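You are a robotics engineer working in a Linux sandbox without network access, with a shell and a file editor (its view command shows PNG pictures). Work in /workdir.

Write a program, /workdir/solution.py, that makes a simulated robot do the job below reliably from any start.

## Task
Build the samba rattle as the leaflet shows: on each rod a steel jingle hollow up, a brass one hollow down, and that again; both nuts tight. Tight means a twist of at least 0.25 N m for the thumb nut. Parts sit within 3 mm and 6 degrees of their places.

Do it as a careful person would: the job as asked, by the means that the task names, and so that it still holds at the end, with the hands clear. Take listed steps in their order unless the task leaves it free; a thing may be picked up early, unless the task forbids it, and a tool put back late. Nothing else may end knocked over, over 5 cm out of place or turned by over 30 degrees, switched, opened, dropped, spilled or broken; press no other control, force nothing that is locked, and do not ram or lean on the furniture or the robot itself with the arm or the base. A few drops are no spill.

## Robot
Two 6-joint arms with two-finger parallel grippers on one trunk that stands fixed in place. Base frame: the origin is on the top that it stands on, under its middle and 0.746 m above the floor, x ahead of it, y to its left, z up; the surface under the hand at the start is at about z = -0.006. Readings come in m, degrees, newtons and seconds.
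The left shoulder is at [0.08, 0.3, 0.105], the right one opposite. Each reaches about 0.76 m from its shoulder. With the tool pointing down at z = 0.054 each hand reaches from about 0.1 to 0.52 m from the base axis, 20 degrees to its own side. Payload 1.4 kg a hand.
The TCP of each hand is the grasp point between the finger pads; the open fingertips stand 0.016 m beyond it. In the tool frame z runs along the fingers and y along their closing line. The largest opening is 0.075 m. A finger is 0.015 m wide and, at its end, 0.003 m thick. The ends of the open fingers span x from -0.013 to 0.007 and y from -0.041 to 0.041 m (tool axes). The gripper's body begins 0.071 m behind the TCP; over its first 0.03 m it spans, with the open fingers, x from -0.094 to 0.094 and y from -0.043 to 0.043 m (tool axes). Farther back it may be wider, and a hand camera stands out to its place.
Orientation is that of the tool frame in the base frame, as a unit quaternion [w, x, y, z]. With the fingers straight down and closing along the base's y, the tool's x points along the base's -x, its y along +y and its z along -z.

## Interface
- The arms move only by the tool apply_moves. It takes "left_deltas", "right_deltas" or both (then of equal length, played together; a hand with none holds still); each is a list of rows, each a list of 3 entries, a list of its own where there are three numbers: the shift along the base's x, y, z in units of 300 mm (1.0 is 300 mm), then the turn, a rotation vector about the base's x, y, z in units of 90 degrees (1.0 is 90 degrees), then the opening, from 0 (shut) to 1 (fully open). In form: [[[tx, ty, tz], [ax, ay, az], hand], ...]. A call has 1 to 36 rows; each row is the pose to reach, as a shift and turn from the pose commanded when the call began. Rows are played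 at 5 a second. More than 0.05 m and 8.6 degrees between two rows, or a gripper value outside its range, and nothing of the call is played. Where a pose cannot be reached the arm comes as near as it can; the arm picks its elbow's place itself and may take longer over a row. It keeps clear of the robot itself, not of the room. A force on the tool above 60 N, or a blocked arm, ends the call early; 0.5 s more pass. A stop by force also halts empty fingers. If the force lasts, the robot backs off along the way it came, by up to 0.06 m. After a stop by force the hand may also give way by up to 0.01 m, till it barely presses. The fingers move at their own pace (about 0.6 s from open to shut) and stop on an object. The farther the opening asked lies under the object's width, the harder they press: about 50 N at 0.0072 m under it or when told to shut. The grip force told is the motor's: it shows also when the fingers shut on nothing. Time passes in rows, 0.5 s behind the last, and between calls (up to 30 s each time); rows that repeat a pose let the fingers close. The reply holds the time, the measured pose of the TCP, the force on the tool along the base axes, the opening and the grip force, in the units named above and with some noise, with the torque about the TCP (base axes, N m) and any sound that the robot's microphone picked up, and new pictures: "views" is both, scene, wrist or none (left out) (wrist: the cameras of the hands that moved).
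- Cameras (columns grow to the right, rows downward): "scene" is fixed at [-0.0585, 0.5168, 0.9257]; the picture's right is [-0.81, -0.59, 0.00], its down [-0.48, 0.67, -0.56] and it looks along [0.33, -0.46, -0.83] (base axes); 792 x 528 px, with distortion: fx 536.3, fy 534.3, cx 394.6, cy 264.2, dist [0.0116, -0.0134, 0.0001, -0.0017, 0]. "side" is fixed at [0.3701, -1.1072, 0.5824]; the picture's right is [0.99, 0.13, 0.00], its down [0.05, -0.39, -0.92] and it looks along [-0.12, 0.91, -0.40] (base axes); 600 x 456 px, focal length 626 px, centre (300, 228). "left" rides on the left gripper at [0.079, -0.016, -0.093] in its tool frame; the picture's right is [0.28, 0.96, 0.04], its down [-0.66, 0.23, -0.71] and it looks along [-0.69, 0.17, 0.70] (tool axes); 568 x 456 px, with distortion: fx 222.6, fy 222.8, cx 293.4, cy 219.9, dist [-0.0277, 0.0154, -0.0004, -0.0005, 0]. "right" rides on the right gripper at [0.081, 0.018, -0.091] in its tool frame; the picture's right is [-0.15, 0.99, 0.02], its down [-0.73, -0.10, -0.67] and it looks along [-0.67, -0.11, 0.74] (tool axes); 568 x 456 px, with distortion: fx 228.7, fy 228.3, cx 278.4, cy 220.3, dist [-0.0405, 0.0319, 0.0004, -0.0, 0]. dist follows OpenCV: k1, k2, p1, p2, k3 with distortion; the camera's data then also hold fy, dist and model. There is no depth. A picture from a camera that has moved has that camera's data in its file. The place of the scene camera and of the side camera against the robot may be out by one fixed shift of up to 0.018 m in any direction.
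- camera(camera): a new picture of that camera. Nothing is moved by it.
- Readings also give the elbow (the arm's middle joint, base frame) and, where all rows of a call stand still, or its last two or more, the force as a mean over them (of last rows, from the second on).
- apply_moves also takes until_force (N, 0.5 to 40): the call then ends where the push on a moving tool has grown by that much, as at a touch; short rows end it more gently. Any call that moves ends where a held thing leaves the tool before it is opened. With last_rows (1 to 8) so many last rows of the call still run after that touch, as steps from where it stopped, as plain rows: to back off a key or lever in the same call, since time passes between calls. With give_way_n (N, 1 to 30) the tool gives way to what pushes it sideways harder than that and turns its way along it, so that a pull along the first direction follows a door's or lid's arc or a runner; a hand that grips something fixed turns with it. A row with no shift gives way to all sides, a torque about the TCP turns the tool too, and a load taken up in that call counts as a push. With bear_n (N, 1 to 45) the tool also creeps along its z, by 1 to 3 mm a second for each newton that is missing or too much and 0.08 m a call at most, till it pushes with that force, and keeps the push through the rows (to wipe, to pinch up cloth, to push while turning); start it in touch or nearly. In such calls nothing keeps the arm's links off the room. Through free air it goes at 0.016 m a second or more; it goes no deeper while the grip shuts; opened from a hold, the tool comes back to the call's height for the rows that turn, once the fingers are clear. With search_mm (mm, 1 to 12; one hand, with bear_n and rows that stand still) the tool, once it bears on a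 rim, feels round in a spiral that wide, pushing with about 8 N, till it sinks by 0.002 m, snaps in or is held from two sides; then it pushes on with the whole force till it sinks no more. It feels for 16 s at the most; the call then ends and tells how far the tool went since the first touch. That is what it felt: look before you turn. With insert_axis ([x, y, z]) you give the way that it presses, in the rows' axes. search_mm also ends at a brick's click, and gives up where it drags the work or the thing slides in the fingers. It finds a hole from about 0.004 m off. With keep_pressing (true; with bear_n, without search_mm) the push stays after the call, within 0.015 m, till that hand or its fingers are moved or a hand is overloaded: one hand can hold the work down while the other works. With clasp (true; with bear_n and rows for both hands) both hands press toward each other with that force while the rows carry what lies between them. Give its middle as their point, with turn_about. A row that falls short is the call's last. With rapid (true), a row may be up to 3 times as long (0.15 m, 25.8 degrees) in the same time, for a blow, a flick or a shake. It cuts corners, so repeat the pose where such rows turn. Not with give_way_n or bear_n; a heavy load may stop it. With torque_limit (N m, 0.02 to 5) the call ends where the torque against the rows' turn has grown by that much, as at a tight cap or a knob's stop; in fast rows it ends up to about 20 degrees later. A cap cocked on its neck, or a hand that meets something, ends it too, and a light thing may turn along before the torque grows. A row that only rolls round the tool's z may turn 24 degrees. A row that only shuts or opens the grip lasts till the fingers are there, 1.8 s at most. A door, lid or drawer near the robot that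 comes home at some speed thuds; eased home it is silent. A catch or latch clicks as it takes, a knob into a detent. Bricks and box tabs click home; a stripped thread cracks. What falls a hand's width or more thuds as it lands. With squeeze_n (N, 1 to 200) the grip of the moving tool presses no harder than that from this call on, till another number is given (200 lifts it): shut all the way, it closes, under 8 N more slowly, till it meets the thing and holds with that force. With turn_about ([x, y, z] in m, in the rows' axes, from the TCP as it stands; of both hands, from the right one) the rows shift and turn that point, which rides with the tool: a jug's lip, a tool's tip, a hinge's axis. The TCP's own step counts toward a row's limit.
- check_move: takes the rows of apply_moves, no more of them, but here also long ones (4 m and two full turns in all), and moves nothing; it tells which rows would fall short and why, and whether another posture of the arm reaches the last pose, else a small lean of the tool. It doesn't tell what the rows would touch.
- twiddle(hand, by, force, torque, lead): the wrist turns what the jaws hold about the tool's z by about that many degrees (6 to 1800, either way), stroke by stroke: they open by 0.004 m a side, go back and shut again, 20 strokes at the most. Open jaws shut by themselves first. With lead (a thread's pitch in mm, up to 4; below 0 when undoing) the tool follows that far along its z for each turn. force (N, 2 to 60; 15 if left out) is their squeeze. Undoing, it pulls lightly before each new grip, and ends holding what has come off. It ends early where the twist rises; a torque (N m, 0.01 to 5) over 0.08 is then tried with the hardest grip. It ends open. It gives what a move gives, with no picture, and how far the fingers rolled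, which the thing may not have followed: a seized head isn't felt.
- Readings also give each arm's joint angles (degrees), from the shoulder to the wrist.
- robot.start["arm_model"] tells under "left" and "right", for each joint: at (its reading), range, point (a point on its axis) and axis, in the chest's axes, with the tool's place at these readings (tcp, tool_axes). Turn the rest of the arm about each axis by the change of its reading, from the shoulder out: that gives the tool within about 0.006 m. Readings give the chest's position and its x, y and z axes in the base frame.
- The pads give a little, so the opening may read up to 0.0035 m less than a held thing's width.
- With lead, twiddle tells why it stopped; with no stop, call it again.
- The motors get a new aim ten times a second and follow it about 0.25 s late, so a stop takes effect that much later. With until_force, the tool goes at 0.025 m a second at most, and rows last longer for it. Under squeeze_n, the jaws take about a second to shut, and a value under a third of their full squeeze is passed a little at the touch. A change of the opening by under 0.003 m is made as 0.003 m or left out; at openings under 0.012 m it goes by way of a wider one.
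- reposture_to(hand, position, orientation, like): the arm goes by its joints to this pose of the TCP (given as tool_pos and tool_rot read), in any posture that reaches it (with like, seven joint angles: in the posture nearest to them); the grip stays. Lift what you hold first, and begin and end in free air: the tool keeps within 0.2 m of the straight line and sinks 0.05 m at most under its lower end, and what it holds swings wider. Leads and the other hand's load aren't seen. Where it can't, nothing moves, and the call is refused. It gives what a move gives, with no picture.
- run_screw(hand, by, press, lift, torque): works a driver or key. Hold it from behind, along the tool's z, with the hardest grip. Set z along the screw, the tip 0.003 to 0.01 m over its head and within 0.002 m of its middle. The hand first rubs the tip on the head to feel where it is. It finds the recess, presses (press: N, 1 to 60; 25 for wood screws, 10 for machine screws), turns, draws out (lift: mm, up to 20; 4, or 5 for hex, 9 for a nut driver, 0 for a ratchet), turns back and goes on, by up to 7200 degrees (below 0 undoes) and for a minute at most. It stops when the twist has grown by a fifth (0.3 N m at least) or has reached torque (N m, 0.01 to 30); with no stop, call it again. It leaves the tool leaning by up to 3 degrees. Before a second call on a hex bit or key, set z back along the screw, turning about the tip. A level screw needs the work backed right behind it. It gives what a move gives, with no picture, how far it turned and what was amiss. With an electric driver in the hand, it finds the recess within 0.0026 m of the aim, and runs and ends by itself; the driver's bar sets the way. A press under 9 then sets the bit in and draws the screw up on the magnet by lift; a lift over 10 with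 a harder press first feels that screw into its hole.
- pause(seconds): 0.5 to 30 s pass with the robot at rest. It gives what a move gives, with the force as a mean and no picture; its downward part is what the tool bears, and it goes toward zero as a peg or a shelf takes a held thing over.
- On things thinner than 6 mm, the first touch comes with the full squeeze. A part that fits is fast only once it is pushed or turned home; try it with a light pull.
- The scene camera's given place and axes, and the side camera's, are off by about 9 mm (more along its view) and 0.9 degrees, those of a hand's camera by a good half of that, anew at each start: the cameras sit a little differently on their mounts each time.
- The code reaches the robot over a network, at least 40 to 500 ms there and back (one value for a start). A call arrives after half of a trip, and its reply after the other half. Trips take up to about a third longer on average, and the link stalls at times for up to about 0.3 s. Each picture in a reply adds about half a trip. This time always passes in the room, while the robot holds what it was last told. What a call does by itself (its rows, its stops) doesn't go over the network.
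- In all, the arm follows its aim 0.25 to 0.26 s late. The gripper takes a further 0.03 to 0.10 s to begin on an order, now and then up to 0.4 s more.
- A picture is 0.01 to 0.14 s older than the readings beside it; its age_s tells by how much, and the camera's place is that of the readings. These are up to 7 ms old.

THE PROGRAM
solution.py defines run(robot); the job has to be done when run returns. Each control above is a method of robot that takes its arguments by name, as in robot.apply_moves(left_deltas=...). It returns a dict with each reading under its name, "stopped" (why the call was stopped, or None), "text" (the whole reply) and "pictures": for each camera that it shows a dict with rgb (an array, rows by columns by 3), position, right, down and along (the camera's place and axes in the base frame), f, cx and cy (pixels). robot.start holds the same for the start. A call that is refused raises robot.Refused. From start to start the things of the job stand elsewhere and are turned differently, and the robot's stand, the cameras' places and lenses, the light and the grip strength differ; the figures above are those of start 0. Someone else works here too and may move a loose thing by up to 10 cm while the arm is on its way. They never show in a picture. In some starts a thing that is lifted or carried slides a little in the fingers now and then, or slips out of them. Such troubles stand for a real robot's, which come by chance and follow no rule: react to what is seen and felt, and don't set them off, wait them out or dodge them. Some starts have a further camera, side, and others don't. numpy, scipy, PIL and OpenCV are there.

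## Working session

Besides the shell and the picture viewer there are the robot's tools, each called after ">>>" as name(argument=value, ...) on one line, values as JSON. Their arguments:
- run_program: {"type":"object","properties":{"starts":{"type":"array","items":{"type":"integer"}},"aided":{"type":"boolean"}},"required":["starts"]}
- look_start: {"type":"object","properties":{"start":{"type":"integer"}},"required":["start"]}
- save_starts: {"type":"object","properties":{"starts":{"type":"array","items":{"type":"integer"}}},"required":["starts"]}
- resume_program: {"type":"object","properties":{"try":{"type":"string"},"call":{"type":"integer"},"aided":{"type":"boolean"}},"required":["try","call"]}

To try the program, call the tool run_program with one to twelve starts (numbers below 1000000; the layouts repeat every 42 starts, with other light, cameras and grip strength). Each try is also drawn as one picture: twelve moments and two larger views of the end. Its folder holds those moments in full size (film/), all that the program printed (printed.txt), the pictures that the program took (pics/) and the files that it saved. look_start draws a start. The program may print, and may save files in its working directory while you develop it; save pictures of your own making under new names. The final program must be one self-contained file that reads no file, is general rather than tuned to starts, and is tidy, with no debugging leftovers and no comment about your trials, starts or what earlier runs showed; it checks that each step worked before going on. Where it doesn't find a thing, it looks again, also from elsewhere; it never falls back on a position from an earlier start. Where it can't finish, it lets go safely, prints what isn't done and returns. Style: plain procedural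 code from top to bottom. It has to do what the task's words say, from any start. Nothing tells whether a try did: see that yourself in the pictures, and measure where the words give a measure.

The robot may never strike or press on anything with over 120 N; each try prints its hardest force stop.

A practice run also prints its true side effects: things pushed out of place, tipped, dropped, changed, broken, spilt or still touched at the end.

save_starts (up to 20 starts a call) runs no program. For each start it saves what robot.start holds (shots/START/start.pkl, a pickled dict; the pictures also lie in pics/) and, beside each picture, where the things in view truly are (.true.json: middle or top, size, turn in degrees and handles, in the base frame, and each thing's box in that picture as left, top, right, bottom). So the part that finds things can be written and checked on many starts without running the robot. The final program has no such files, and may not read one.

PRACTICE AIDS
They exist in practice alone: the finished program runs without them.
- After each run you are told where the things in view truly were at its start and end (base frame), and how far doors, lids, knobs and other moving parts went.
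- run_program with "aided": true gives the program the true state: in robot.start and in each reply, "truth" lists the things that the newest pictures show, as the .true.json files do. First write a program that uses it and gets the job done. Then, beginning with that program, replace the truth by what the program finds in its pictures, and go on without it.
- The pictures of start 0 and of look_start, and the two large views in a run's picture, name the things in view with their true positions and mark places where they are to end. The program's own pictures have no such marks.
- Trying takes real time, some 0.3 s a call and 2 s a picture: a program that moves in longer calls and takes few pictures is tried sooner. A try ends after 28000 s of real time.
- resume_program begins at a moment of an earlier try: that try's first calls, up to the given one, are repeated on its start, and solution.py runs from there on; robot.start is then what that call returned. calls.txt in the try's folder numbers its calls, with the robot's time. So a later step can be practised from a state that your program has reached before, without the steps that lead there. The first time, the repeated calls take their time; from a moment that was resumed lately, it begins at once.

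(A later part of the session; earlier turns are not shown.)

View /tmp/a.png

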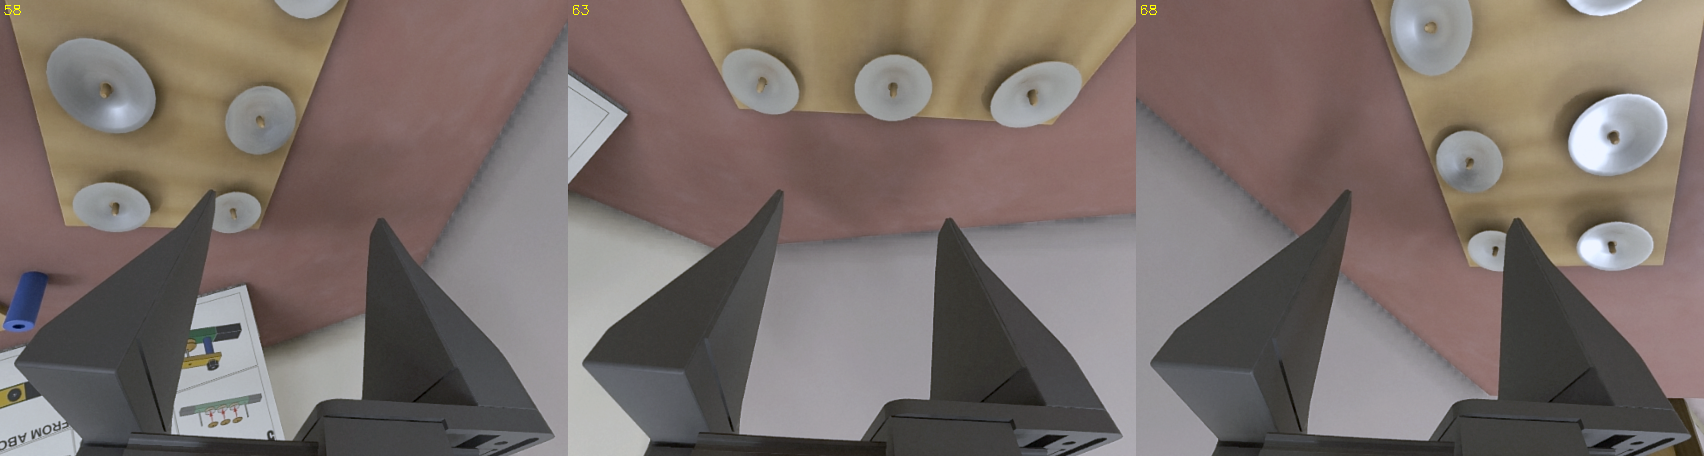

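```bash
cd /workdir && wc -l src/*.py && cat build.sh && cat src/10_base.py src/20_arm.py src/30_move.py
```

```text
   92 src/10_base.py
  102 src/20_arm.py
  109 src/30_move.py
  144 src/40_camera.py
  142 src/42_parts.py
   53 src/45_rough.py
   73 src/47_fine.py
   15 src/48_table.py
  118 src/50_find.py
  176 src/60_plan.py
  283 src/70_work.py
  135 src/80_nuts.py
   30 src/90_run.py
 1472 total
#!/bin/bash
# ./build.sh final | ./build.sh [dev main files]
cd /workdir
if [ "$1" = final ]; then cat src/*.py | grep -v '# dev$' > solution.py; else cat src/*.py "$@" dev/harness.py > solution.py; fi
python3 -c "import ast;ast.parse(open('/workdir/solution.py').read())"
"""Build the samba rattle: twelve jingles, two sleeves, the top rail and two thumb nuts.

Lengths are in metres and angles in radians. Poses are 4 x 4 matrices in the base frame,
shifted so that the table top is at z = 0.
"""
from itertools import combinations, product
from types import SimpleNamespace

import cv2
import numpy as np
from scipy.optimize import least_squares, linear_sum_assignment
from scipy.spatial.transform import Rotation

MM = 0.001
DEG = np.pi / 180
UP = np.array([0.0, 0.0, 1.0])


# ---------------------------------------------------------------- poses

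def norm(vectors):
    return np.linalg.norm(vectors, axis=-1)


def unit(vectors):
    return vectors / np.maximum(norm(vectors), 1e-12)[..., None]


def rot(vector):
    return cv2.Rodrigues(np.array(vector, float))[0]


def pose(place=(0, 0, 0), axes=np.eye(3)):
    matrix = np.eye(4)
    matrix[:3, :3], matrix[:3, 3] = axes, place
    return matrix


def inverse(frame):
    return pose(-frame[:3, 3] @ frame[:3, :3], frame[:3, :3].T)


def carry(frame, points):
    return np.asarray(points, float) @ frame[:3, :3].T + frame[:3, 3]


def turn_about(point, vector):
    turn = rot(vector)
    return pose(point - turn @ point, turn)


def nudged(frame, step):
    """The pose shifted by step[:3] and turned about its own origin by step[3:]."""
    return pose(frame[:3, 3] + step[:3], rot(step[3:]) @ frame[:3, :3])


def step_between(first, second):
    turn = Rotation.from_matrix(second[:3, :3] @ first[:3, :3].T).as_rotvec()
    return np.concatenate([second[:3, 3] - first[:3, 3], turn])


def raised(frame, height):
    return pose(UP * height) @ frame


def at_height(frame, height):
    return raised(frame, height - frame[2, 3])


def apart(first, second):
    """The level distance between two poses."""
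    return norm(first[:2, 3] - second[:2, 3])


def heading(vector):
    return np.arctan2(vector[1], vector[0])


def wrapped(angle):
    return (angle + np.pi) % (2 * np.pi) - np.pi


def bearing_of(tool):
    """The level direction in which a hand and its camera face."""
    return heading(np.cross(tool[:3, 1], UP))


def lean(frame):
    """The angle between a pose's z axis and the vertical."""
    return np.arccos(np.clip(frame[2, 2], -1, 1))


# ---------------------------------------------------------------- the arm's model

JOINTS = [0, 1, 3, 4, 5, 6]
FULL_OPENING = 75 * MM
FOLDED = np.array([-20, -16, 104, 85, 90, 0]) * DEG            # out of the other arm's way
HAND_CENTRE = np.array([-40, 0, -116]) * MM                    # of mass, in the tool frame
SAG = np.array([0, 1.2, 0, 1.6, 2.0, 0]) * DEG                 # per metre of the hand's lever
SLACK = np.array([0, 0.05, 0, 0.18, 0.14, 0.14]) * DEG         # gear play that gravity takes up
BACKLASH = np.array([0.16, 0.03, 0, 0.02, 0.06, 0.05]) * DEG   # gear play that motion takes up
FRICTION = np.array([0.25, 0.58, 0.58, 0.43, 0.47, 0.38]) * DEG  # a joint trails its aim by this
STIFFNESS = np.array([80, 80, 80, 12, 10, 8])                  # N m per radian

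# An arm's errors: six joint offsets, then shift and turn of its base, then of its tool.
ERROR_MEAN = np.r_[0, 0.5 * DEG, 0.5 * DEG, np.zeros(7), -1 * DEG, 0, -0.7 * MM, 0, -1.2 * MM, 0, -0.24 * DEG, 0]
ERROR_SPREAD = np.r_[np.array([0.6, 0.6, 0.6, 4, 3, 3]) * DEG, np.full(3, 40 * MM),
                     np.array([0.3, 0.6, 0.01]) * DEG, np.full(3, 0.4 * MM), np.full(3, 0.2 * DEG)]


def read_pose(reply, side):
    w, x, y, z = reply[side + "_tool_rot"]
    return pose(reply[side + "_tool_pos"], Rotation.from_quat([x, y, z, w]).as_matrix())


def make_arm(robot, side):
    model = robot.start["arm_model"][side]
    chest = pose(robot.start["chest position"], np.array(robot.start["chest axes"]).T)
    tool_axes = Rotation.from_matrix(np.array(model["tool_axes"]).T).as_matrix()
    arm = SimpleNamespace(
        robot=robot, side=side, mirror=1 if side == "left" else -1,
        zero=np.radians(model["at"])[JOINTS], limits=np.radians(model["range"])[JOINTS],
        points=carry(chest, model["point"])[JOINTS],
        axes=unit(np.array(model["axis"])[JOINTS] @ chest[:3, :3].T),
        tool=chest @ pose(model["tcp"], tool_axes),
        errors=ERROR_MEAN.copy(), play=np.zeros(6), drag=np.zeros(6), grip=FULL_OPENING,
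        balance=np.float32(1), load=np.zeros((0, 4)), rest=FOLDED)
    arm.joints = arm.zero
    take_readings(arm, robot.start)
    arm.aim = arm.joints
    picture = robot.start["pictures"][side]
    camera_axes = Rotation.from_matrix(np.array([picture["right"], picture["down"], picture["along"]]).T)
    arm.mount = inverse(read_pose(robot.start, side)) @ pose(picture["position"], camera_axes.as_matrix())
    return arm


def chain(arm, joints):
    """The tool's pose and the joints' axes and places for a flawless arm."""
    link, axes, points = np.eye(4), [], []
    for axis, point, angle in zip(arm.axes, arm.points, joints - arm.zero):
        axes.append(link[:3, :3] @ axis)
        points.append(carry(link, point))
        link = link @ turn_about(point, axis * angle)
    return link @ arm.tool, np.array(axes), np.array(points)


def jacobian(arm, joints, point=(0, 0, 0)):
    """How a point of the tool shifts and how the tool turns with each joint."""
    tool, axes, points = chain(arm, joints)
    return np.vstack([np.cross(axes, carry(tool, point) - points).T, axes.T])


def true_pose(arm, joints, errors=None):
    """Where the tool really is at these joint readings."""
    errors = arm.errors if errors is None else errors
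    tool, axes, points = chain(arm, joints)
    reach = carry(tool, HAND_CENTRE) - points
    lever = reach[:, 0] * axes[:, 1] - reach[:, 1] * axes[:, 0]
    bent = joints + errors[:6] + SAG * lever + SLACK * np.tanh(lever / 0.01)
    return nudged(np.eye(4), errors[6:12]) @ chain(arm, bent)[0] @ nudged(np.eye(4), errors[12:])


def tool_now(arm):
    return true_pose(arm, arm.joints + arm.play)


def joints_for(arm, goal, seed=None, margin=0.7 * DEG):
    """The joint readings that put the tool at the goal, or None if it is out of reach."""
    if seed is None:
        bearing = heading(carry(goal, HAND_CENTRE) - arm.points[0])
        roll = heading(rot(-UP * bearing) @ np.cross(goal[:3, 1], UP))
        seed = np.array([-arm.mirror * bearing, 0.3, 1.5, 1.1, np.pi / 2, arm.mirror * roll])
    joints = seed
    for _ in range(20):
        miss = step_between(true_pose(arm, joints), goal)
        if norm(miss) < 2e-5:
            inside = (joints > arm.limits[:, 0] + margin) & (joints < arm.limits[:, 1] - margin)
            return joints if inside.all() else None
        change = np.linalg.lstsq(jacobian(arm, joints), miss, rcond=1e-3)[0]
        joints = joints + change * min(1, 0.5 / np.abs(change).max())
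    return None


def take_readings(arm, reply):
    """Merge the joint angles and the tool pose of a reply, which are rounded differently."""
    joints = np.radians(reply[arm.side + "_joint angles"])[JOINTS]
    weight = np.repeat([1 / (0.1 * MM), 1 / (0.06 * DEG)], 3)
    slope = jacobian(arm, joints) * weight[:, None]
    miss = step_between(chain(arm, joints)[0], read_pose(reply, arm.side)) * weight
    joints = joints + np.linalg.solve(slope.T @ slope + np.eye(6) / (0.04 * DEG) ** 2, slope.T @ miss)
    arm.play = np.clip(arm.play - (joints - arm.joints), -BACKLASH, BACKLASH)
    arm.joints = joints
    arm.opening = reply[arm.side + "_opening"]
    arm.reply = reply


# ---------------------------------------------------------------- moving

def rows_for(arm, path):
    start = chain(arm, arm.aim)[0]
    steps = [step_between(start, chain(arm, joints)[0]) for joints in path]
    return [[(step[:3] / 0.3).tolist(), (step[3:] / (np.pi / 2)).tolist(), float(arm.grip / FULL_OPENING)]
            for step in steps]


def filled_in(arm, waypoints, stride):
    """A joint path from the present aim through the waypoints, in steps that fit a row."""
    path = [arm.aim]
    for goal in waypoints:
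        start = path[-1]
        speeds = np.array([jacobian(arm, joints) @ (goal - start) for joints in np.linspace(start, goal, 3)])
        count = int(max(norm(speeds[:, :3]).max() / stride, norm(speeds[:, 3:]).max() / (8 * DEG))) + 1
        path.extend(np.linspace(start, goal, count + 1)[1:])
    return path[1:]


def follow(arm, waypoints, stride=35 * MM, press=None, **options):
    """Send the arm's aim through these joint angles. False if it was stopped or fell short.

    In touch with something, the tool presses down with so many newtons. In free air, where the
    joints come to rest tells what else drags on them, and the next aims allow for that.
    """
    aims = [joints + arm.drag - (press or 0) * jacobian(arm, joints)[2] / STIFFNESS for joints in waypoints]
    low, high = arm.limits[:, 0] + 0.4 * DEG, arm.limits[:, 1] - 0.4 * DEG
    if np.abs(arm.aim - arm.aim.clip(low, high)).max() > 0.1 * DEG:
        aims.insert(0, arm.aim.clip(low + 2 * DEG, high - 2 * DEG))
    path = filled_in(arm, np.clip(aims, low, high), stride)
    path = np.clip(path + path[-1:], low, high)
    for part in np.array_split(path, (len(path) + 19) // 20):
        reply = arm.robot.apply_moves(**{arm.side + "_deltas": rows_for(arm, part)}, **options)
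        take_readings(arm, reply)
        take_readings(arm.other, reply)
        if reply["stopped"] or "out of reach" in reply["text"]:
            arm.aim, arm.other.aim = arm.joints, arm.other.joints
            return False
        arm.aim = part[-1]
    if press is None:
        lag = arm.aim - arm.joints
        arm.drag = np.clip(0.9 * arm.drag, lag - FRICTION, lag + FRICTION).clip(-0.9 * DEG, 0.9 * DEG)
    return True


def lead(change):
    """How far the aim must run ahead for the joints to make this change against their friction."""
    return FRICTION * np.clip(change / (0.15 * DEG), -1, 1)


def straight(arm, goal, stride=12 * MM, **options):
    """Move the tool along a straight line, as far as that is within reach."""
    start, path = tool_now(arm), [arm.joints]
    step = step_between(start, goal)
    count = int(max(norm(step[:3]) / (15 * MM), norm(step[3:]) / (7 * DEG))) + 1
    for share in np.linspace(0, 1, count + 1)[1:]:
        joints = joints_for(arm, nudged(start, step * share), path[-1], margin=0)
        if joints is None:
            break
        path.append(joints)
    leads = [lead((b - a) * count) for a, b in zip(path, path[1:])] or [0]
    aims = [joints + ahead for joints, ahead in zip(path, leads[:1] + leads)]
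    return follow(arm, aims, stride, **options) and len(path) > count


def nudge(arm, change, **options):
    """Change some joints a little, while friction keeps the others still."""
    return follow(arm, [arm.joints + change + FRICTION * np.sign(change)], 4 * MM, **options)


def sink(arm, point, distance):
    """Lower a point of the tool by the shoulder alone, which keeps it best on its line."""
    return nudge(arm, -distance / jacobian(arm, arm.joints, point)[2, 1] * np.eye(6)[1], press=0)


def bring(arm, point, target, tolerance):
    """Bring a point of the tool over a target, and about to its height."""
    axes = tool_now(arm)[:3, :3]
    for _ in range(8):
        miss = target - carry(tool_now(arm), point)
        if norm(miss[:2]) < tolerance and abs(miss[2]) < 1.5 * MM:
            return True
        if norm(miss[:2]) > 2.5 * MM or abs(miss[2]) > 10 * MM:
            straight(arm, pose(target - axes @ point, axes))
        else:
            levers = jacobian(arm, arm.joints, point)[:3] * [0, 1, 0, 1, 1, 0]
            change = np.linalg.pinv(levers) @ miss
            needed = np.abs(change) * norm(levers.T) > [0, MM, 0, 0.6 * tolerance, 0.6 * tolerance, 0]
            before = arm.joints  # dev
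            nudge(arm, change * needed)
            note("nudge", change * needed / DEG, (arm.joints - before) / DEG, arm.drag / DEG)  # dev
    return False


def set_grip(arm, opening):
    arm.grip = float(np.clip(opening, 0, FULL_OPENING))
    follow(arm, [arm.joints] * 3, press=0)


def holding(arm):
    return arm.opening > arm.grip + 2 * MM


def require(condition, trouble):
    if not condition:
        raise RuntimeError(trouble)
```

```bash
cd /workdir && cat src/40_camera.py src/42_parts.py
```

```text
# ---------------------------------------------------------------- the hand cameras

# The fingers' outlines as a hand's camera sees them, with y measured outward from the pad.
FINGERS = MM * np.array([
    [[-44.22, 0.39, -35.82], [-29.65, 0.48, -15.04], [-16.87, 0.06, 1.17], [-4.13, 0.07, 15.4], [7.35, 0.07, 15.25],
     [7.15, 2.66, 14.03], [7.39, 6.83, -11.09], [7.57, 7.54, -13.96], [8.41, 21.19, -49.31]],
    [[-37.38, 0.8, -25.74], [-26.84, 0.51, -9.09], [-17.51, -0.1, 1.18], [-4.59, -0.06, 15.93], [7.2, 0, 15.73],
     [6.29, 2.86, 14.77], [6.13, 7.45, -10.61], [6.32, 8.22, -13.28], [6.04, 23.13, -48.56]]])
FINGER_ROOT = MM * np.array([[12, 27, -66], [20, 27, -75], [20, 0, -75], [-60, 0, -62]])
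PALM = MM * np.array([[-60, 70, -62], [-60, -70, -62], [10, -70, -140], [10, 70, -140]])


def finger_outline(arm, opening, side, root=False):
    points = FINGERS[0 if side == arm.mirror else 1]
    points = np.vstack([points, FINGER_ROOT]) if root else points
    return ((points + [0, opening / 2, 0]) * [1, side, 1])[::side]


def pixels(view, points):
    """Where points of the room lie in a picture."""
    local = carry(inverse(view.camera), points)
    x, y = np.moveaxis(local[..., :2] / np.maximum(local[..., 2:], MM), -1, 0)
    k1, k2, p1, p2 = view.distortion[:4]
    r2 = np.minimum(x * x + y * y, 4)
    scale = 1 + k1 * r2 + k2 * r2 * r2 + 2 * np.clip(p1 * y + p2 * x, -0.1, 0.1)
    bent = np.stack([x * scale + p2 * r2, y * scale + p1 * r2], axis=-1)
    return np.clip(bent * np.diag(view.lens)[:2] + view.lens[:2, 2], -20000, 20000)


def sample(image, places, how=cv2.INTER_LINEAR):
    return cv2.remap(image, places.astype(np.float32), None, how)


def hand_mask(view, holding=False):
    """1 where the hand hides nothing. A held part is hidden by the camera's own side's finger at most."""
    mask = np.ones(view.image.shape[:2], np.uint8)
    shapes = [finger_outline(view.arm, view.opening, side, root=True) for side in (1, -1)
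              if not holding or side * view.arm.mount[1, 3] > view.opening / 2]
    for shape in shapes + [PALM]:
        cv2.fillPoly(mask, [pixels(view, carry(view.tool, shape)).round().astype(np.int32)], 0)
    return cv2.erode(mask, np.ones((7, 7), np.uint8), borderValue=0)


def place_view(view):
    view.tool = true_pose(view.arm, view.joints)
    view.camera = view.tool @ view.arm.mount


def make_view(arm, picture):
    view = SimpleNamespace(
        arm=arm, joints=arm.joints + arm.play, opening=arm.opening, likeness={},
        image=picture["rgb"].astype(np.float32) * arm.balance,
        lens=np.array([[picture["f"], 0, picture["cx"]], [0, picture.get("fy", picture["f"]), picture["cy"]],
                       [0, 0, 1]]),
        distortion=np.array(picture.get("dist", np.zeros(5)), float))
    place_view(view)
    view.mask = hand_mask(view)
    return view


def look(arm):
    return make_view(arm, arm.robot.camera(camera=arm.side)["pictures"][arm.side])


def beads(view, line):
    """Points along a line of corners, a few pixels apart, with their pixels and the normals there."""
    lengths = norm(np.diff(unit(line - view.camera[:3, 3]), axis=0)) * view.lens[0, 0]
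    at = np.interp(np.arange(1, lengths.sum(), 3), np.r_[0, np.cumsum(lengths)], np.arange(len(line)))
    way = np.diff(line, axis=0)[at.astype(int)]
    points = line[at.astype(int)] + way * (at % 1)[:, None]
    places = pixels(view, points)
    along = unit(pixels(view, points + 0.1 * MM * unit(way)) - places)
    return points, places, along[:, ::-1] * [1, -1]


def edge_offsets(image, places, normals, reach):
    """How far along each normal the nearest clear edge lies, and how strong it is.

    In an image of one channel, only edges that fall along the normal count.
    """
    steps = np.arange(-reach - 1, reach + 1.01, 0.5)
    line = places[:, None] + steps[:, None] * normals[:, None]
    aside = normals[:, None, ::-1] * [0.8, -0.8]
    profile = sum(sample(image, line + k * aside, cv2.INTER_CUBIC) for k in (-1, 0, 1)) / 3
    slope = (profile[:, :-3] + profile[:, 1:-2] - profile[:, 2:-1] - profile[:, 3:]) / 2
    slope = norm(slope) if slope.ndim == 3 else slope
    steps = steps[2:-3] + 0.25
    before, here, after = slope[:, :-2], slope[:, 1:-1], slope[:, 2:]
    peaks = here * (here >= before) * (here >= after)
    best = np.arange(len(places)), np.argmax(peaks * np.exp(-0.5 * (steps / reach) ** 2), axis=1)
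    bend = np.minimum(before[best] - 2 * here[best] + after[best], -1e-9)
    return steps[best[1]] + 0.25 * np.clip((before[best] - after[best]) / bend, -1, 1), peaks[best]


def edge_slopes(view, points, normals, about):
    """How far outline points move along their normals as their body shifts, and turns about a point."""
    places = pixels(view, points)
    slopes = np.stack([((pixels(view, points + 1e-6 * axis) - places) * normals).sum(axis=1) / 1e-6
                       for axis in np.eye(3)], axis=1)
    return np.hstack([slopes, np.cross(points - about, slopes)])


def edge_weights(offsets, reach):
    return 2 / np.hypot(1, offsets / (0.2 * reach))


def best_step(terms, straying, spread):
    """The least-squares step for rows of weighted slopes and misses, with a pull back to the expected."""
    slopes = terms[:, :-1] * spread
    return spread * np.linalg.solve(slopes.T @ slopes + np.eye(len(spread)),
                                    slopes.T @ terms[:, -1] - straying / spread)


def find_mount(arm, views):
    """Find how the camera sits on the hand and what its colour cast is, from the dark grey fingers."""
    view = SimpleNamespace(**vars(views[0]))
    view.camera = arm.mount
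    image = np.mean([other.image for other in views], axis=0)
    outlines = [finger_outline(arm, view.opening, side) for side in (1, -1)]
    points, _, normals = map(np.vstack, zip(*[beads(view, line) for line in outlines]))
    shade = cv2.GaussianBlur(np.log(image.mean(axis=2) + 5), (0, 0), 1.5)
    shifts, scores = MM * np.array(list(product(np.arange(-18, 18.1, 1.2), repeat=3))), []
    for some in np.array_split(shifts, 31):
        places = pixels(view, points[::3] - some[:, None])
        contrast = sample(shade, places + 2 * normals[::3]) - sample(shade, places - 2 * normals[::3])
        scores.extend(np.clip(contrast, -0.15, 0.3).sum(axis=1))
    view.camera = pose(shifts[np.argmax(scores)]) @ arm.mount
    for reach in (5, 4, 3, 2, 2, 2):
        points, places, normals = map(np.vstack, zip(*[beads(view, line) for line in outlines]))
        offsets, strength = edge_offsets(-image.mean(axis=2), places, normals, reach)
        inside = np.all((places > 8) & (places < np.array(shade.shape[::-1]) - 8), axis=1)
        weights = edge_weights(offsets, reach) * (strength > 3) * inside
        terms = np.c_[-edge_slopes(view, points, normals, view.camera[:3, 3]), offsets] * weights[:, None]
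        view.camera = nudged(view.camera, best_step(terms, step_between(arm.mount, view.camera),
                                                    np.repeat([5 * MM, 0.4 * DEG], 3)))
    grey = np.median(sample(image, (places - 5 * normals)[None, inside])[0], axis=0)
    arm.mount, arm.balance = view.camera, grey.mean() / grey
    for view in views:
        view.image = view.image * arm.balance
        place_view(view)
        view.mask = hand_mask(view)
    arm.dbg = np.median(np.abs(offsets))  # dev


# ---------------------------------------------------------------- the parts

def ring(radius, *heights, x=0, count=36):
    angles = np.arange(count) * 2 * np.pi / count
    return MM * np.array([[x + radius * np.cos(a), radius * np.sin(a), z] for z in heights for a in angles])


def corners(xs, ys, zs):
    return MM * np.array(list(product(xs, ys, zs)))


RODS, POSTS = (-56, 0, 56), (-106, 106)    # in mm along the frame
JINGLES = ("steel", "brass")
COUNT = {"steel": 6, "brass": 6, "sleeve": 2, "rail": 1, "nut": 2}

# A part is drawn from convex pieces, each in its colour or as a mere mark. Earlier pieces hide later ones.
SHAPES = {
    "frame": [("mark", ring(2.89, 72, 87.3, x=x)) for x in POSTS]
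    + [("frame", corners([x], (-15, 15), [17.3])) for x in (-124.7, 124.7)]
    + [("frame", corners((-150, 150), (-17.55, 17.55), (0, 16.9)))],
    "rail": [("mark", ring(3.5 if x in POSTS else 2.85, 5, x=x)) for x in RODS + POSTS]
    + [("rail", corners((-125.1, 125.1), (-16.14, 16.14), (-4.8, 5)))],
    "steel": [("mark", ring(2.75, -4.2)), ("steel", np.vstack([ring(21.88, -0.5, 0.5), ring(6, -5)]))],
    "brass": [("mark", ring(2.7, 4.3)), ("brass", np.vstack([ring(21.75, -0.5, 0.5), ring(6, 5)]))],
    "sleeve": [("mark", ring(3.3, 22.3)), ("sleeve", ring(8.73, -22.5, 22.3))],
    "nut": [("mark", ring(3.1, 5.55)), ("nut", ring(12.95, -5.55, 5.55, count=12))]}
STORED_AT = {"frame": 0, "rail": 19 * MM, "steel": 24.75 * MM, "brass": 17.6 * MM, "sleeve": 22.5 * MM, "nut": 10 * MM}


def likeness(view, kind):
    """How much each pixel looks like this kind of part."""
    if kind not in view.likeness:
        red, green, blue = np.moveaxis(np.log(cv2.GaussianBlur(view.image, (0, 0), 0.7) + 3), -1, 0)
        bright = np.maximum(np.maximum(red, green), blue)
        red, blue = red - green, blue - green
        if kind == "frame":
            like = np.clip((np.minimum(-red, -1.8 * blue) - 0.1) / 0.4, 0, 1)
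        elif kind in ("rail", "brass"):
            like = np.clip((np.minimum(red, 0) - blue - 0.4) / 0.45, 0, 1)
        elif kind == "sleeve":
            like = np.clip((blue - 0.5 * red - 0.2) / 0.5, 0, 1)
        elif kind == "steel":
            like = np.clip(1.2 - np.hypot(1.5 * red + 0.04, blue) / 0.3, 0, 1) * np.clip((bright - 3.7) / 0.5, 0, 1)
        else:
            like = -2 * np.maximum(bright, 3.0) - 3 * np.clip(np.abs(red), 0, 0.2)
        view.likeness[kind] = like.astype(np.float16)
    return view.likeness[kind].astype(np.float32)


def assembly(built):
    """The shape of the frame with these parts on it. Of a stack of jingles, only the top one shows."""
    stacks = {round(part.place[0, 3] / MM): part for part in built if part.kind in JINGLES}
    pieces = SHAPES["frame"] + [(colour, carry(part.place, piece)) for part in built for colour, piece in SHAPES[part.kind]
                                if part.kind not in JINGLES or any(part is top for top in stacks.values())]
    for x in RODS:
        foot = stacks[x].place[2, 3] / MM + 5 * (stacks[x].kind == "brass") if x in stacks else 18
        pieces.append(("mark", ring(2, foot, 71.5, x=x, count=12)))
    return sorted(pieces, key=lambda piece: -piece[1][:, 2].max())


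def silhouettes(view, shape, place):
    """For each piece that shows: its colour, and points, pixels and outward normals along its outline."""
    found, mask = [], view.mask.copy()
    for colour, piece in shape:
        rays = unit(carry(inverse(view.camera) @ place, piece))
        middle = rays.mean(axis=0)
        if middle[2] > 0.1:
            flat = rays[:, :2] / (rays @ middle)[:, None]
            order = cv2.convexHull(flat.astype(np.float32), returnPoints=False)[:, 0]
            points, places, normals = beads(view, carry(place, piece[np.r_[order, order[0]]]))
            spots = np.clip(places.round(), 0, np.array(mask.shape[::-1]) - 1).astype(np.int32)
            x, y, z = carry(inverse(view.tool), points).T
            in_pad = (np.abs(y) > view.opening / 2 - MM) & (x < 9 * MM) & (z < 18 * MM) & (z - x < 23 * MM)
            on_handle = np.abs(carry(inverse(place), points)[:, 0]) > 125.5 * MM
            ahead = carry(inverse(view.camera), points)[:, 2] > 10 * MM
            shown = (mask[spots[:, 1], spots[:, 0]] > 0) & ahead & ~in_pad & ~on_handle
            if shown.any():
                found.append((colour, points[shown], places[shown], normals[shown]))
                cv2.polylines(cv2.fillPoly(mask, [spots], 0), [spots], True, 0, 5)
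    return found


def edge_terms(view, shape, place, reach):
    """Weighted slopes and misses of a shape's edges in a view, and which points of its outline fit."""
    terms, fitting = [np.zeros((0, 7))], [np.zeros(0, bool)]
    for colour, points, places, normals in silhouettes(view, shape, place):
        if colour != "mark" or reach <= 3:
            image = view.image if reach <= 3 else 60 * likeness(view, colour)
            offsets, strength = edge_offsets(image, places, normals, reach)
            clear = strength > (4 if colour == "nut" else 8)
            if colour != "mark":
                inner, outer = sample(likeness(view, colour), places + (offsets + [[-2], [2]])[..., None] * normals)
                fitting.append(clear & (inner - outer > 0.2) & (np.abs(offsets) < 1))
                clear = clear * np.where(inner - outer > 0.2, 1, 0.7 * (colour in ("steel", "nut") and reach <= 3))
            weights = edge_weights(offsets, reach) * clear
            terms.append(np.c_[edge_slopes(view, points, normals, place[:3, 3]), offsets] * weights[:, None])
    return np.vstack(terms), np.concatenate(fitting)


def fitted(views, shape, guess, spread):
    """The pose that fits a shape's edges best, and the share of its outline that is borne out.

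    The spread tells how far off the guess may be, along and about the shape's own axes.
    """
    place, axes = guess, np.kron(np.eye(2), guess[:3, :3])
    for reach in (3, 3, 3, 2, 2, 2, 2):
        terms, fitting = map(np.concatenate, zip(*[edge_terms(view, shape, place, reach) for view in views]))
        terms[:, :6] = terms[:, :6] @ axes
        place = nudged(place, axes @ best_step(terms, step_between(guess, place) @ axes, spread))
    return place, fitting.sum() / (len(fitting) + 4)


def leeway(across, up, tilt, turn):
    return np.array([across * MM, across * MM, up * MM, tilt * DEG, tilt * DEG, turn * DEG])


def searched(views, shape, guesses, shifts):
    """Of the guessed poses and their shifts, the one whose outlines lie best on edges in the pictures."""
    results = []
    for guess in guesses:
        score, count = np.zeros(len(shifts)), 4
        for view in views:
            for colour, points, _, normals in silhouettes(view, shape, guess):
                every = len(points) // 80 + 1
                places = pixels(view, points[::every] + shifts[:, None])
                inner, outer = places - 1.7 * normals[::every], places + 1.7 * normals[::every]
                ratio = (sample(view.image, inner) + 10) / (sample(view.image, outer) + 10)
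                evidence = norm(np.log(ratio)).clip(0, 0.5) * 0.6
                if colour != "mark":
                    like = likeness(view, colour)
                    evidence += (sample(like, inner) - sample(like, outer)).clip(-0.3, 0.5)
                score += (evidence * sample(view.mask, places)).sum(axis=1)
                count += places.shape[1]
        score = score / count - 0.5 * norm(shifts)
        results.append((score.max(), pose(shifts[score.argmax()]) @ guess))
    return max(results, key=lambda result: result[0])[1]


def level_shifts(most, step=2):
    return corners(np.arange(-most, most + 0.1, step), np.arange(-most, most + 0.1, step), [0])
```

```bash
cd /workdir && cat src/45_rough.py src/47_fine.py src/48_table.py src/50_find.py
```

```text
# ---------------------------------------------------------------- the table from above

CELL = 2 * MM
MAP = np.stack(np.meshgrid(np.arange(-0.2, 0.9, CELL), np.arange(-0.9, 1.0, CELL), [0.0]), axis=-1)[:, :, 0]


def from_above(view, height, *images):
    """Images of a view, as they fall on the cells of the map at this height."""
    places = cv2.resize(pixels(view, MAP[2::5, 2::5] + UP * height).astype(np.float32), None, fx=5, fy=5)
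    return [sample(image, places) for image in images]


def rough_calibration(arm, views):
    """Find the joints' offsets from marks that show in several pictures."""
    sift = cv2.SIFT_create(contrastThreshold=0.012)
    seen = []
    for view in views:
        grey, mask = from_above(view, 10 * MM, view.image.mean(axis=2).clip(0, 255).astype(np.uint8), view.mask)
        spots = sift.detect(grey, cv2.erode(mask, np.ones((9, 9), np.uint8)))
        spots = {spot.pt: cv2.KeyPoint(*spot.pt, spot.size, 0, 0, spot.octave) for spot in spots if spot.size < 8}
        spots, looks = sift.compute(grey, list(spots.values()))
        points = np.array([(*spot.pt, 0) for spot in spots]).reshape(-1, 3) * CELL + MAP[0, 0] + UP * 10 * MM
        seen.append((points, looks, unit(carry(inverse(view.camera), points))))
    pairs = []
    for (i, (points, looks, rays)), (j, (others, other_looks, other_rays)) in combinations(enumerate(seen), 2):
        if min(len(points), len(others)) > 2:
            for best, second in cv2.BFMatcher().knnMatch(looks, other_looks, 2):
                a, b = best.queryIdx, best.trainIdx
                if best.distance < min(200, 0.8 * second.distance) and norm(points[a] - others[b]) < 70 * MM:
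                    pairs.append((i, j, rays[a], other_rays[b]))
    first, second, first_rays, second_rays = map(np.array, zip(*pairs))

    def misses(change):
        errors = ERROR_MEAN + np.r_[change, np.zeros(12)] * ERROR_SPREAD
        cameras = np.array([true_pose(arm, view.joints, errors) @ arm.mount for view in views])
        a = np.einsum("nij,nj->ni", cameras[first, :3, :3], first_rays)
        b = np.einsum("nij,nj->ni", cameras[second, :3, :3], second_rays)
        base = cameras[second, :3, 3] - cameras[first, :3, 3]
        across_a, across_b = np.cross(base, a), np.cross(base, b)
        apart = 250 * (across_a * b).sum(axis=1) / (np.hypot(norm(across_a), norm(across_b)) + 1e-9)
        return np.r_[np.sign(apart) * np.sqrt(np.log1p((apart / slack) ** 2)) * 0.5, change]

    change = np.zeros(6)
    for slack in (8, 3, 1):
        change = least_squares(misses, change).x
    arm.errors = ERROR_MEAN + np.r_[change, np.zeros(12)] * ERROR_SPREAD
    start = views[0].joints
    arm.errors[6:9] = chain(arm, start)[0][:3, 3] + UP * 5 * MM - true_pose(arm, start)[:3, 3]
    for view in views:
        place_view(view)
    arm.dbg = len(first), np.percentile(np.abs(misses(change)) * 2, [25, 50, 75])  # dev


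def blended(views, height, image_of):
    """One map from many views, each cell mostly from the views nearest to it."""
    total, weights = 0, 1e-9
    for view in views:
        image, mask = from_above(view, height, image_of(view), view.mask)
        weight = mask * cv2.resize(norm(MAP[2::5, 2::5] - view.camera[:3, 3]) ** -6, None, fx=5, fy=5)
        total, weights = total + image * weight, weights + weight
    return np.where(weights > 1e-9, total / weights, np.nan).astype(np.float32)


def candidates(views, kind, region=True, lift=0):
    """Likely poses for parts of a kind, the likeliest first: where the map has their colour and shape."""
    if kind in ("frame", "rail"):
        rim = np.vstack([corners(np.linspace(-118, 118, 10), (-17, 17), [0]), corners((-125, 125), (-8, 0, 8), [0])])
        outward = np.where(np.abs(rim) >= [125 * MM, 17 * MM, 1], np.sign(rim), 0)
        turns = np.arange(0, 180, 2) * DEG
    else:
        rim = ring(SHAPES[kind][-1][1][0, 0] / MM, 0, count=16)
        outward, turns = unit(rim), [0]
    for view in views:
        view.likeness.clear()
    level = blended(views, max(STORED_AT[kind], 12 * MM) + lift, lambda view: likeness(view, kind))
    plain = np.nan_to_num(level, nan=np.nanmedian(level))
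    cells = np.flatnonzero((cv2.morphologyEx(plain, cv2.MORPH_GRADIENT, np.ones((25, 25))) > 0.3) & region)
    scores, headings = np.zeros(level.size), np.zeros(level.size)
    for turn in turns:
        inner, outer = [np.round((rim + side * outward) @ rot(-UP * turn) / CELL).astype(int) @ [1, level.shape[1], 0]
                        for side in (-5 * MM, 7 * MM)]
        score = np.mean([np.nan_to_num(level.take(cells + a, mode="clip") - level.take(cells + b, mode="clip"),
                                       nan=0.1).clip(-0.5, 0.5) for a, b in zip(inner, outer)], axis=0) * 2
        better = score > scores[cells]
        scores[cells[better]], headings[cells[better]] = score[better], turn
    scores = cv2.GaussianBlur(scores.reshape(level.shape), (0, 0), 0.8).ravel()
    places, found = MAP.reshape(-1, 3), []
    while scores.max() > 0.4 and len(found) < 12:
        best = scores.argmax()
        found.append(pose(places[best] + UP * STORED_AT[kind], rot(UP * headings[best])))
        found[-1][3, 0] = scores[best] * 1e-12  # dev
        scores[norm(places - places[best]) < max(1.5 * norm(rim).max(), 20 * MM)] = 0
    return found


def fine_calibration(arms, views):
    """Fit the arms' errors, together with the places of the larger parts, to those parts' edges."""
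    kinds, guesses = zip(*[(kind, place) for kind, count in (("frame", 1), ("rail", 1), ("steel", 6), ("brass", 6))
                           for place in candidates(views, kind)[:count]])
    places, expected = list(guesses), [arm.errors for arm in arms]
    spread = np.concatenate([ERROR_SPREAD] * 2 + [
        leeway(10, 0.1, 0.05, 3) if kind == "frame" else leeway(10, 0.5, 1, 3) for kind in kinds])
    for reach in (12, 9, 6, 4, 3, 3, 2, 2):
        rows = []
        for view in views:
            arm, column = view.arm, 18 * (view.arm is arms[1])
            twists = np.array([step_between(view.tool, true_pose(arm, view.joints, arm.errors + 1e-6 * one)) / 1e-6
                               for one in np.eye(18)])
            for index, (kind, place) in enumerate(zip(kinds, places)):
                if norm(place[:3, 3] - view.camera[:3, 3]) < 0.48:
                    terms = edge_terms(view, SHAPES[kind], place, reach)[0] * 0.4
                    shifts = twists[:, :3] + np.cross(twists[:, 3:], place[:3, 3] - view.tool[:3, 3])
                    row = np.zeros((len(terms), len(spread) + 1))
                    row[:, column:column + 18] = -terms[:, :6] @ np.c_[shifts, twists[:, 3:]].T
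                    row[:, 36 + 6 * index:42 + 6 * index], row[:, -1] = terms[:, :6], terms[:, 6]
                    rows.append(row)
        straying = [arm.errors - errors for arm, errors in zip(arms, expected)] + list(map(step_between, guesses, places))
        step = best_step(np.vstack(rows), np.concatenate(straying), spread)
        for arm, change in zip(arms, step[:36].reshape(2, 18)):
            arm.errors = arm.errors + change
        places = list(map(nudged, places, step[36:].reshape(-1, 6)))
        for view in views:
            place_view(view)
    arms[0].dbg = kinds, guesses, places, np.vstack(rows)[:, -1]  # dev


def table_map(views, middle):
    """For each cell of the map, how far it lies inside the open table, clear of walls and leaflet."""
    red, green, blue = [blended(views, 0, lambda view: np.log(view.image[..., channel] + 3)) for channel in range(3)]
    tint = cv2.GaussianBlur(np.nan_to_num(np.dstack([red - green + 0.02, 0.5 * (blue - green)])), (0, 0), 1)
    usual = np.median(tint[norm(MAP - middle) < 0.25], axis=0)
    wooden = (tint[..., 0] > 0.1) & (tint[..., 1] < -0.08)
    plain = (tint @ usual > 0.55 * usual @ usual) & (unit(tint) @ unit(usual) > 0.85) | wooden
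    plain = cv2.morphologyEx(plain.astype(np.uint8), cv2.MORPH_OPEN, np.ones((3, 3), np.uint8))
    outline = max(cv2.findContours(plain, cv2.RETR_EXTERNAL, cv2.CHAIN_APPROX_SIMPLE)[0], key=cv2.contourArea)
    inside = cv2.morphologyEx(cv2.fillPoly(np.zeros_like(plain), [outline], 1), cv2.MORPH_CLOSE,
                              cv2.getStructuringElement(cv2.MORPH_ELLIPSE, (25, 25)))
    global DBG; DBG = plain, np.exp(np.dstack([blue, green, red]))  # dev
    return CELL * (cv2.distanceTransform(inside, cv2.DIST_L2, 5) - cv2.distanceTransform(1 - inside, cv2.DIST_L2, 5))


# ---------------------------------------------------------------- finding things

SURVEY = DEG * np.array([
    [0, 0, 88, 85, 90, 0], [-20, -12, 104, 76, 90, 20], [-20, -10, 98, 85, 80, 110], [45, -5, 92, 85, 80, 95],
    [45, 12, 78, 84, 100, 30], [55, -12, 100, 78, 90, -5], [70, 0, 88, 85, 80, -50], [55, 0, 88, 85, 105, -110],
    [15, 0, 88, 85, 105, -115], [-10, -5, 92, 85, 78, -85], [25, 5, 80, 82, 90, -25], [0, 5, 82, 85, 100, 50],
    [0, -24, 110, 85, 90, 0]])


def best_views(views, place, count=5):
    """The nearest views that show this place."""
    around = carry(pose(place[:3, 3]), ring(16, 0, count=6))[None]
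    showing = [view for view in views if sample(view.mask, pixels(view, around)).all()]
    return sorted(showing, key=lambda view: norm(view.camera[:3, 3] - place[:3, 3]))[:count]


def inside_table(shop, points):
    return sample(shop.table, ((np.atleast_2d(points) - MAP[0, 0])[None, :, :2] / CELL).clip(0, [540, 940]))[0]


def resting_poses(kind, place):
    poses = [place]
    if kind in ("sleeve", "nut"):
        poses.append(raised(place, 8 * MM))
    if kind == "sleeve":
        poses += [at_height(place, 8.7 * MM) @ pose(axes=rot(UP * turn * DEG) @ rot([0, np.pi / 2, 0]))
                  for turn in range(0, 180, 15)]
    return poses


def play_of(kind, place):
    """How far a resting part may be from where it is guessed."""
    if lean(place) > 45 * DEG:
        return np.array([1.5 * MM, 3 * MM, 3 * MM, 8 * DEG, 0.5 * DEG, 0.1 * DEG])
    return leeway(3, 1.5, 2 if kind in ("steel", "brass") else 0.2, 15 if kind == "nut" else 2)


def find(shop, views, kind, count):
    """The poses of up to so many loose parts of a kind."""
    found, pins = [], [shop.frame @ pose([x * MM, 0, 0]) for x in RODS + POSTS]
    for place in candidates(views, kind, shop.table > -25 * MM):
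        near = best_views(views, place, 8 if kind == "rail" else 5)
        if near and all(apart(place, other) > 18 * MM for _, other in found):
            guess = searched(near, SHAPES[kind], resting_poses(kind, place), level_shifts(24 if kind == "sleeve" else 6))
            place, support = fitted(near, SHAPES[kind], guess, play_of(kind, guess))
            note("find", kind, place[:3, 3] / MM, round(lean(place) / DEG), round(support, 2))  # dev
            if support > 0.4 and all(apart(place, pin) > 8 * MM for pin in pins):
                found.append((support - 0.2 * sum(apart(place, other) < 8 * MM for other in shop.empty), place))
    places = []
    for _, place in sorted(found, key=lambda item: -item[0]):
        if all(apart(place, other) > 16 * MM for other in places):
            places.append(place)
    return places[:count]


def find_frame(shop, views, guesses, along, across):
    """Find the frame within so many mm of one of the guesses, and give its pose as these views have it."""
    shape, best = assembly(shop.built), (None, 0.25)
    shifts = corners(np.arange(-along, along + 1, 2), np.arange(-across, across + 1), [0])
    for guess in guesses:
        near = best_views(views, guess, 8) or views
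        guess = searched(near, shape, [guess], shifts @ guess[:3, :3].T)
        best = max(best, fitted(near, shape, guess, leeway(2, 1.2, 0.25, 1)), key=lambda fit: fit[1])
    place = best[0]
    require(place is not None, "the frame is not where it was")
    note("frame", step_between(shop.frame, place) * SHOW, round(best[1], 2))  # dev
    sketch(views[-1], (list(shop.built), place))  # dev
    shop.frame = pose(place[:3, 3] * [1, 1, 0], rot(UP * heading(place[:3, 0])))
    return place


def seek_frame(shop, views):
    """Find the frame where it was or, from many views, anywhere: by its bar or by the rail on top of it."""
    places = [shop.frame] if shop.built else []
    if len(views) > 1:
        places += candidates(views, "frame")[:2]
        if any(part.kind == "rail" for part in shop.built):
            places += candidates(views, "rail", lift=50 * MM)[:2]
    turned = [place @ pose(axes=rot(UP * np.pi * (place[:3, 0] @ shop.frame[:3, 0] < 0))) for place in places]
    return find_frame(shop, views, [at_height(place, 0) for place in turned], 20, 8)


def take_stock(shop, views):
    """Find the frame and all the parts that are still to go on it."""
    seek_frame(shop, views)
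    missing = {kind: count - sum(part.kind == kind for part in shop.built) for kind, count in COUNT.items()}
    shop.loose = [SimpleNamespace(kind=kind, place=place)
                  for kind, count in missing.items() if count for place in find(shop, views, kind, count)]


def sweep(arm):
    """Pictures of the table all round one arm."""
    views = []
    for joints in SURVEY:
        follow(arm, [joints])
        views.append(look(arm))
    follow(arm, [FOLDED])
    return views


def survey(robot):
    """Look over the table with both hands, learn the arms' errors and find all the parts."""
    arms = [make_arm(robot, side) for side in ("left", "right")]
    arms[0].other, arms[1].other = arms[1], arms[0]
    views = [make_view(arm, robot.start["pictures"][arm.side]) for arm in arms]
    follow(arms[1], [SURVEY[0], FOLDED])
    for arm in arms:
        views += sweep(arm)
        own = [view for view in views if view.arm is arm]
        find_mount(arm, own)
        rough_calibration(arm, own)
    fine_calibration(arms, views)
    shop = SimpleNamespace(robot=robot, arms=arms, frame=pose(axes=rot(UP * np.pi / 2)), built=[], empty=[], failed=[],
                           table=table_map(views, candidates(views, "rail")[0][:3, 3]))
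    take_stock(shop, views)
    return shop
```

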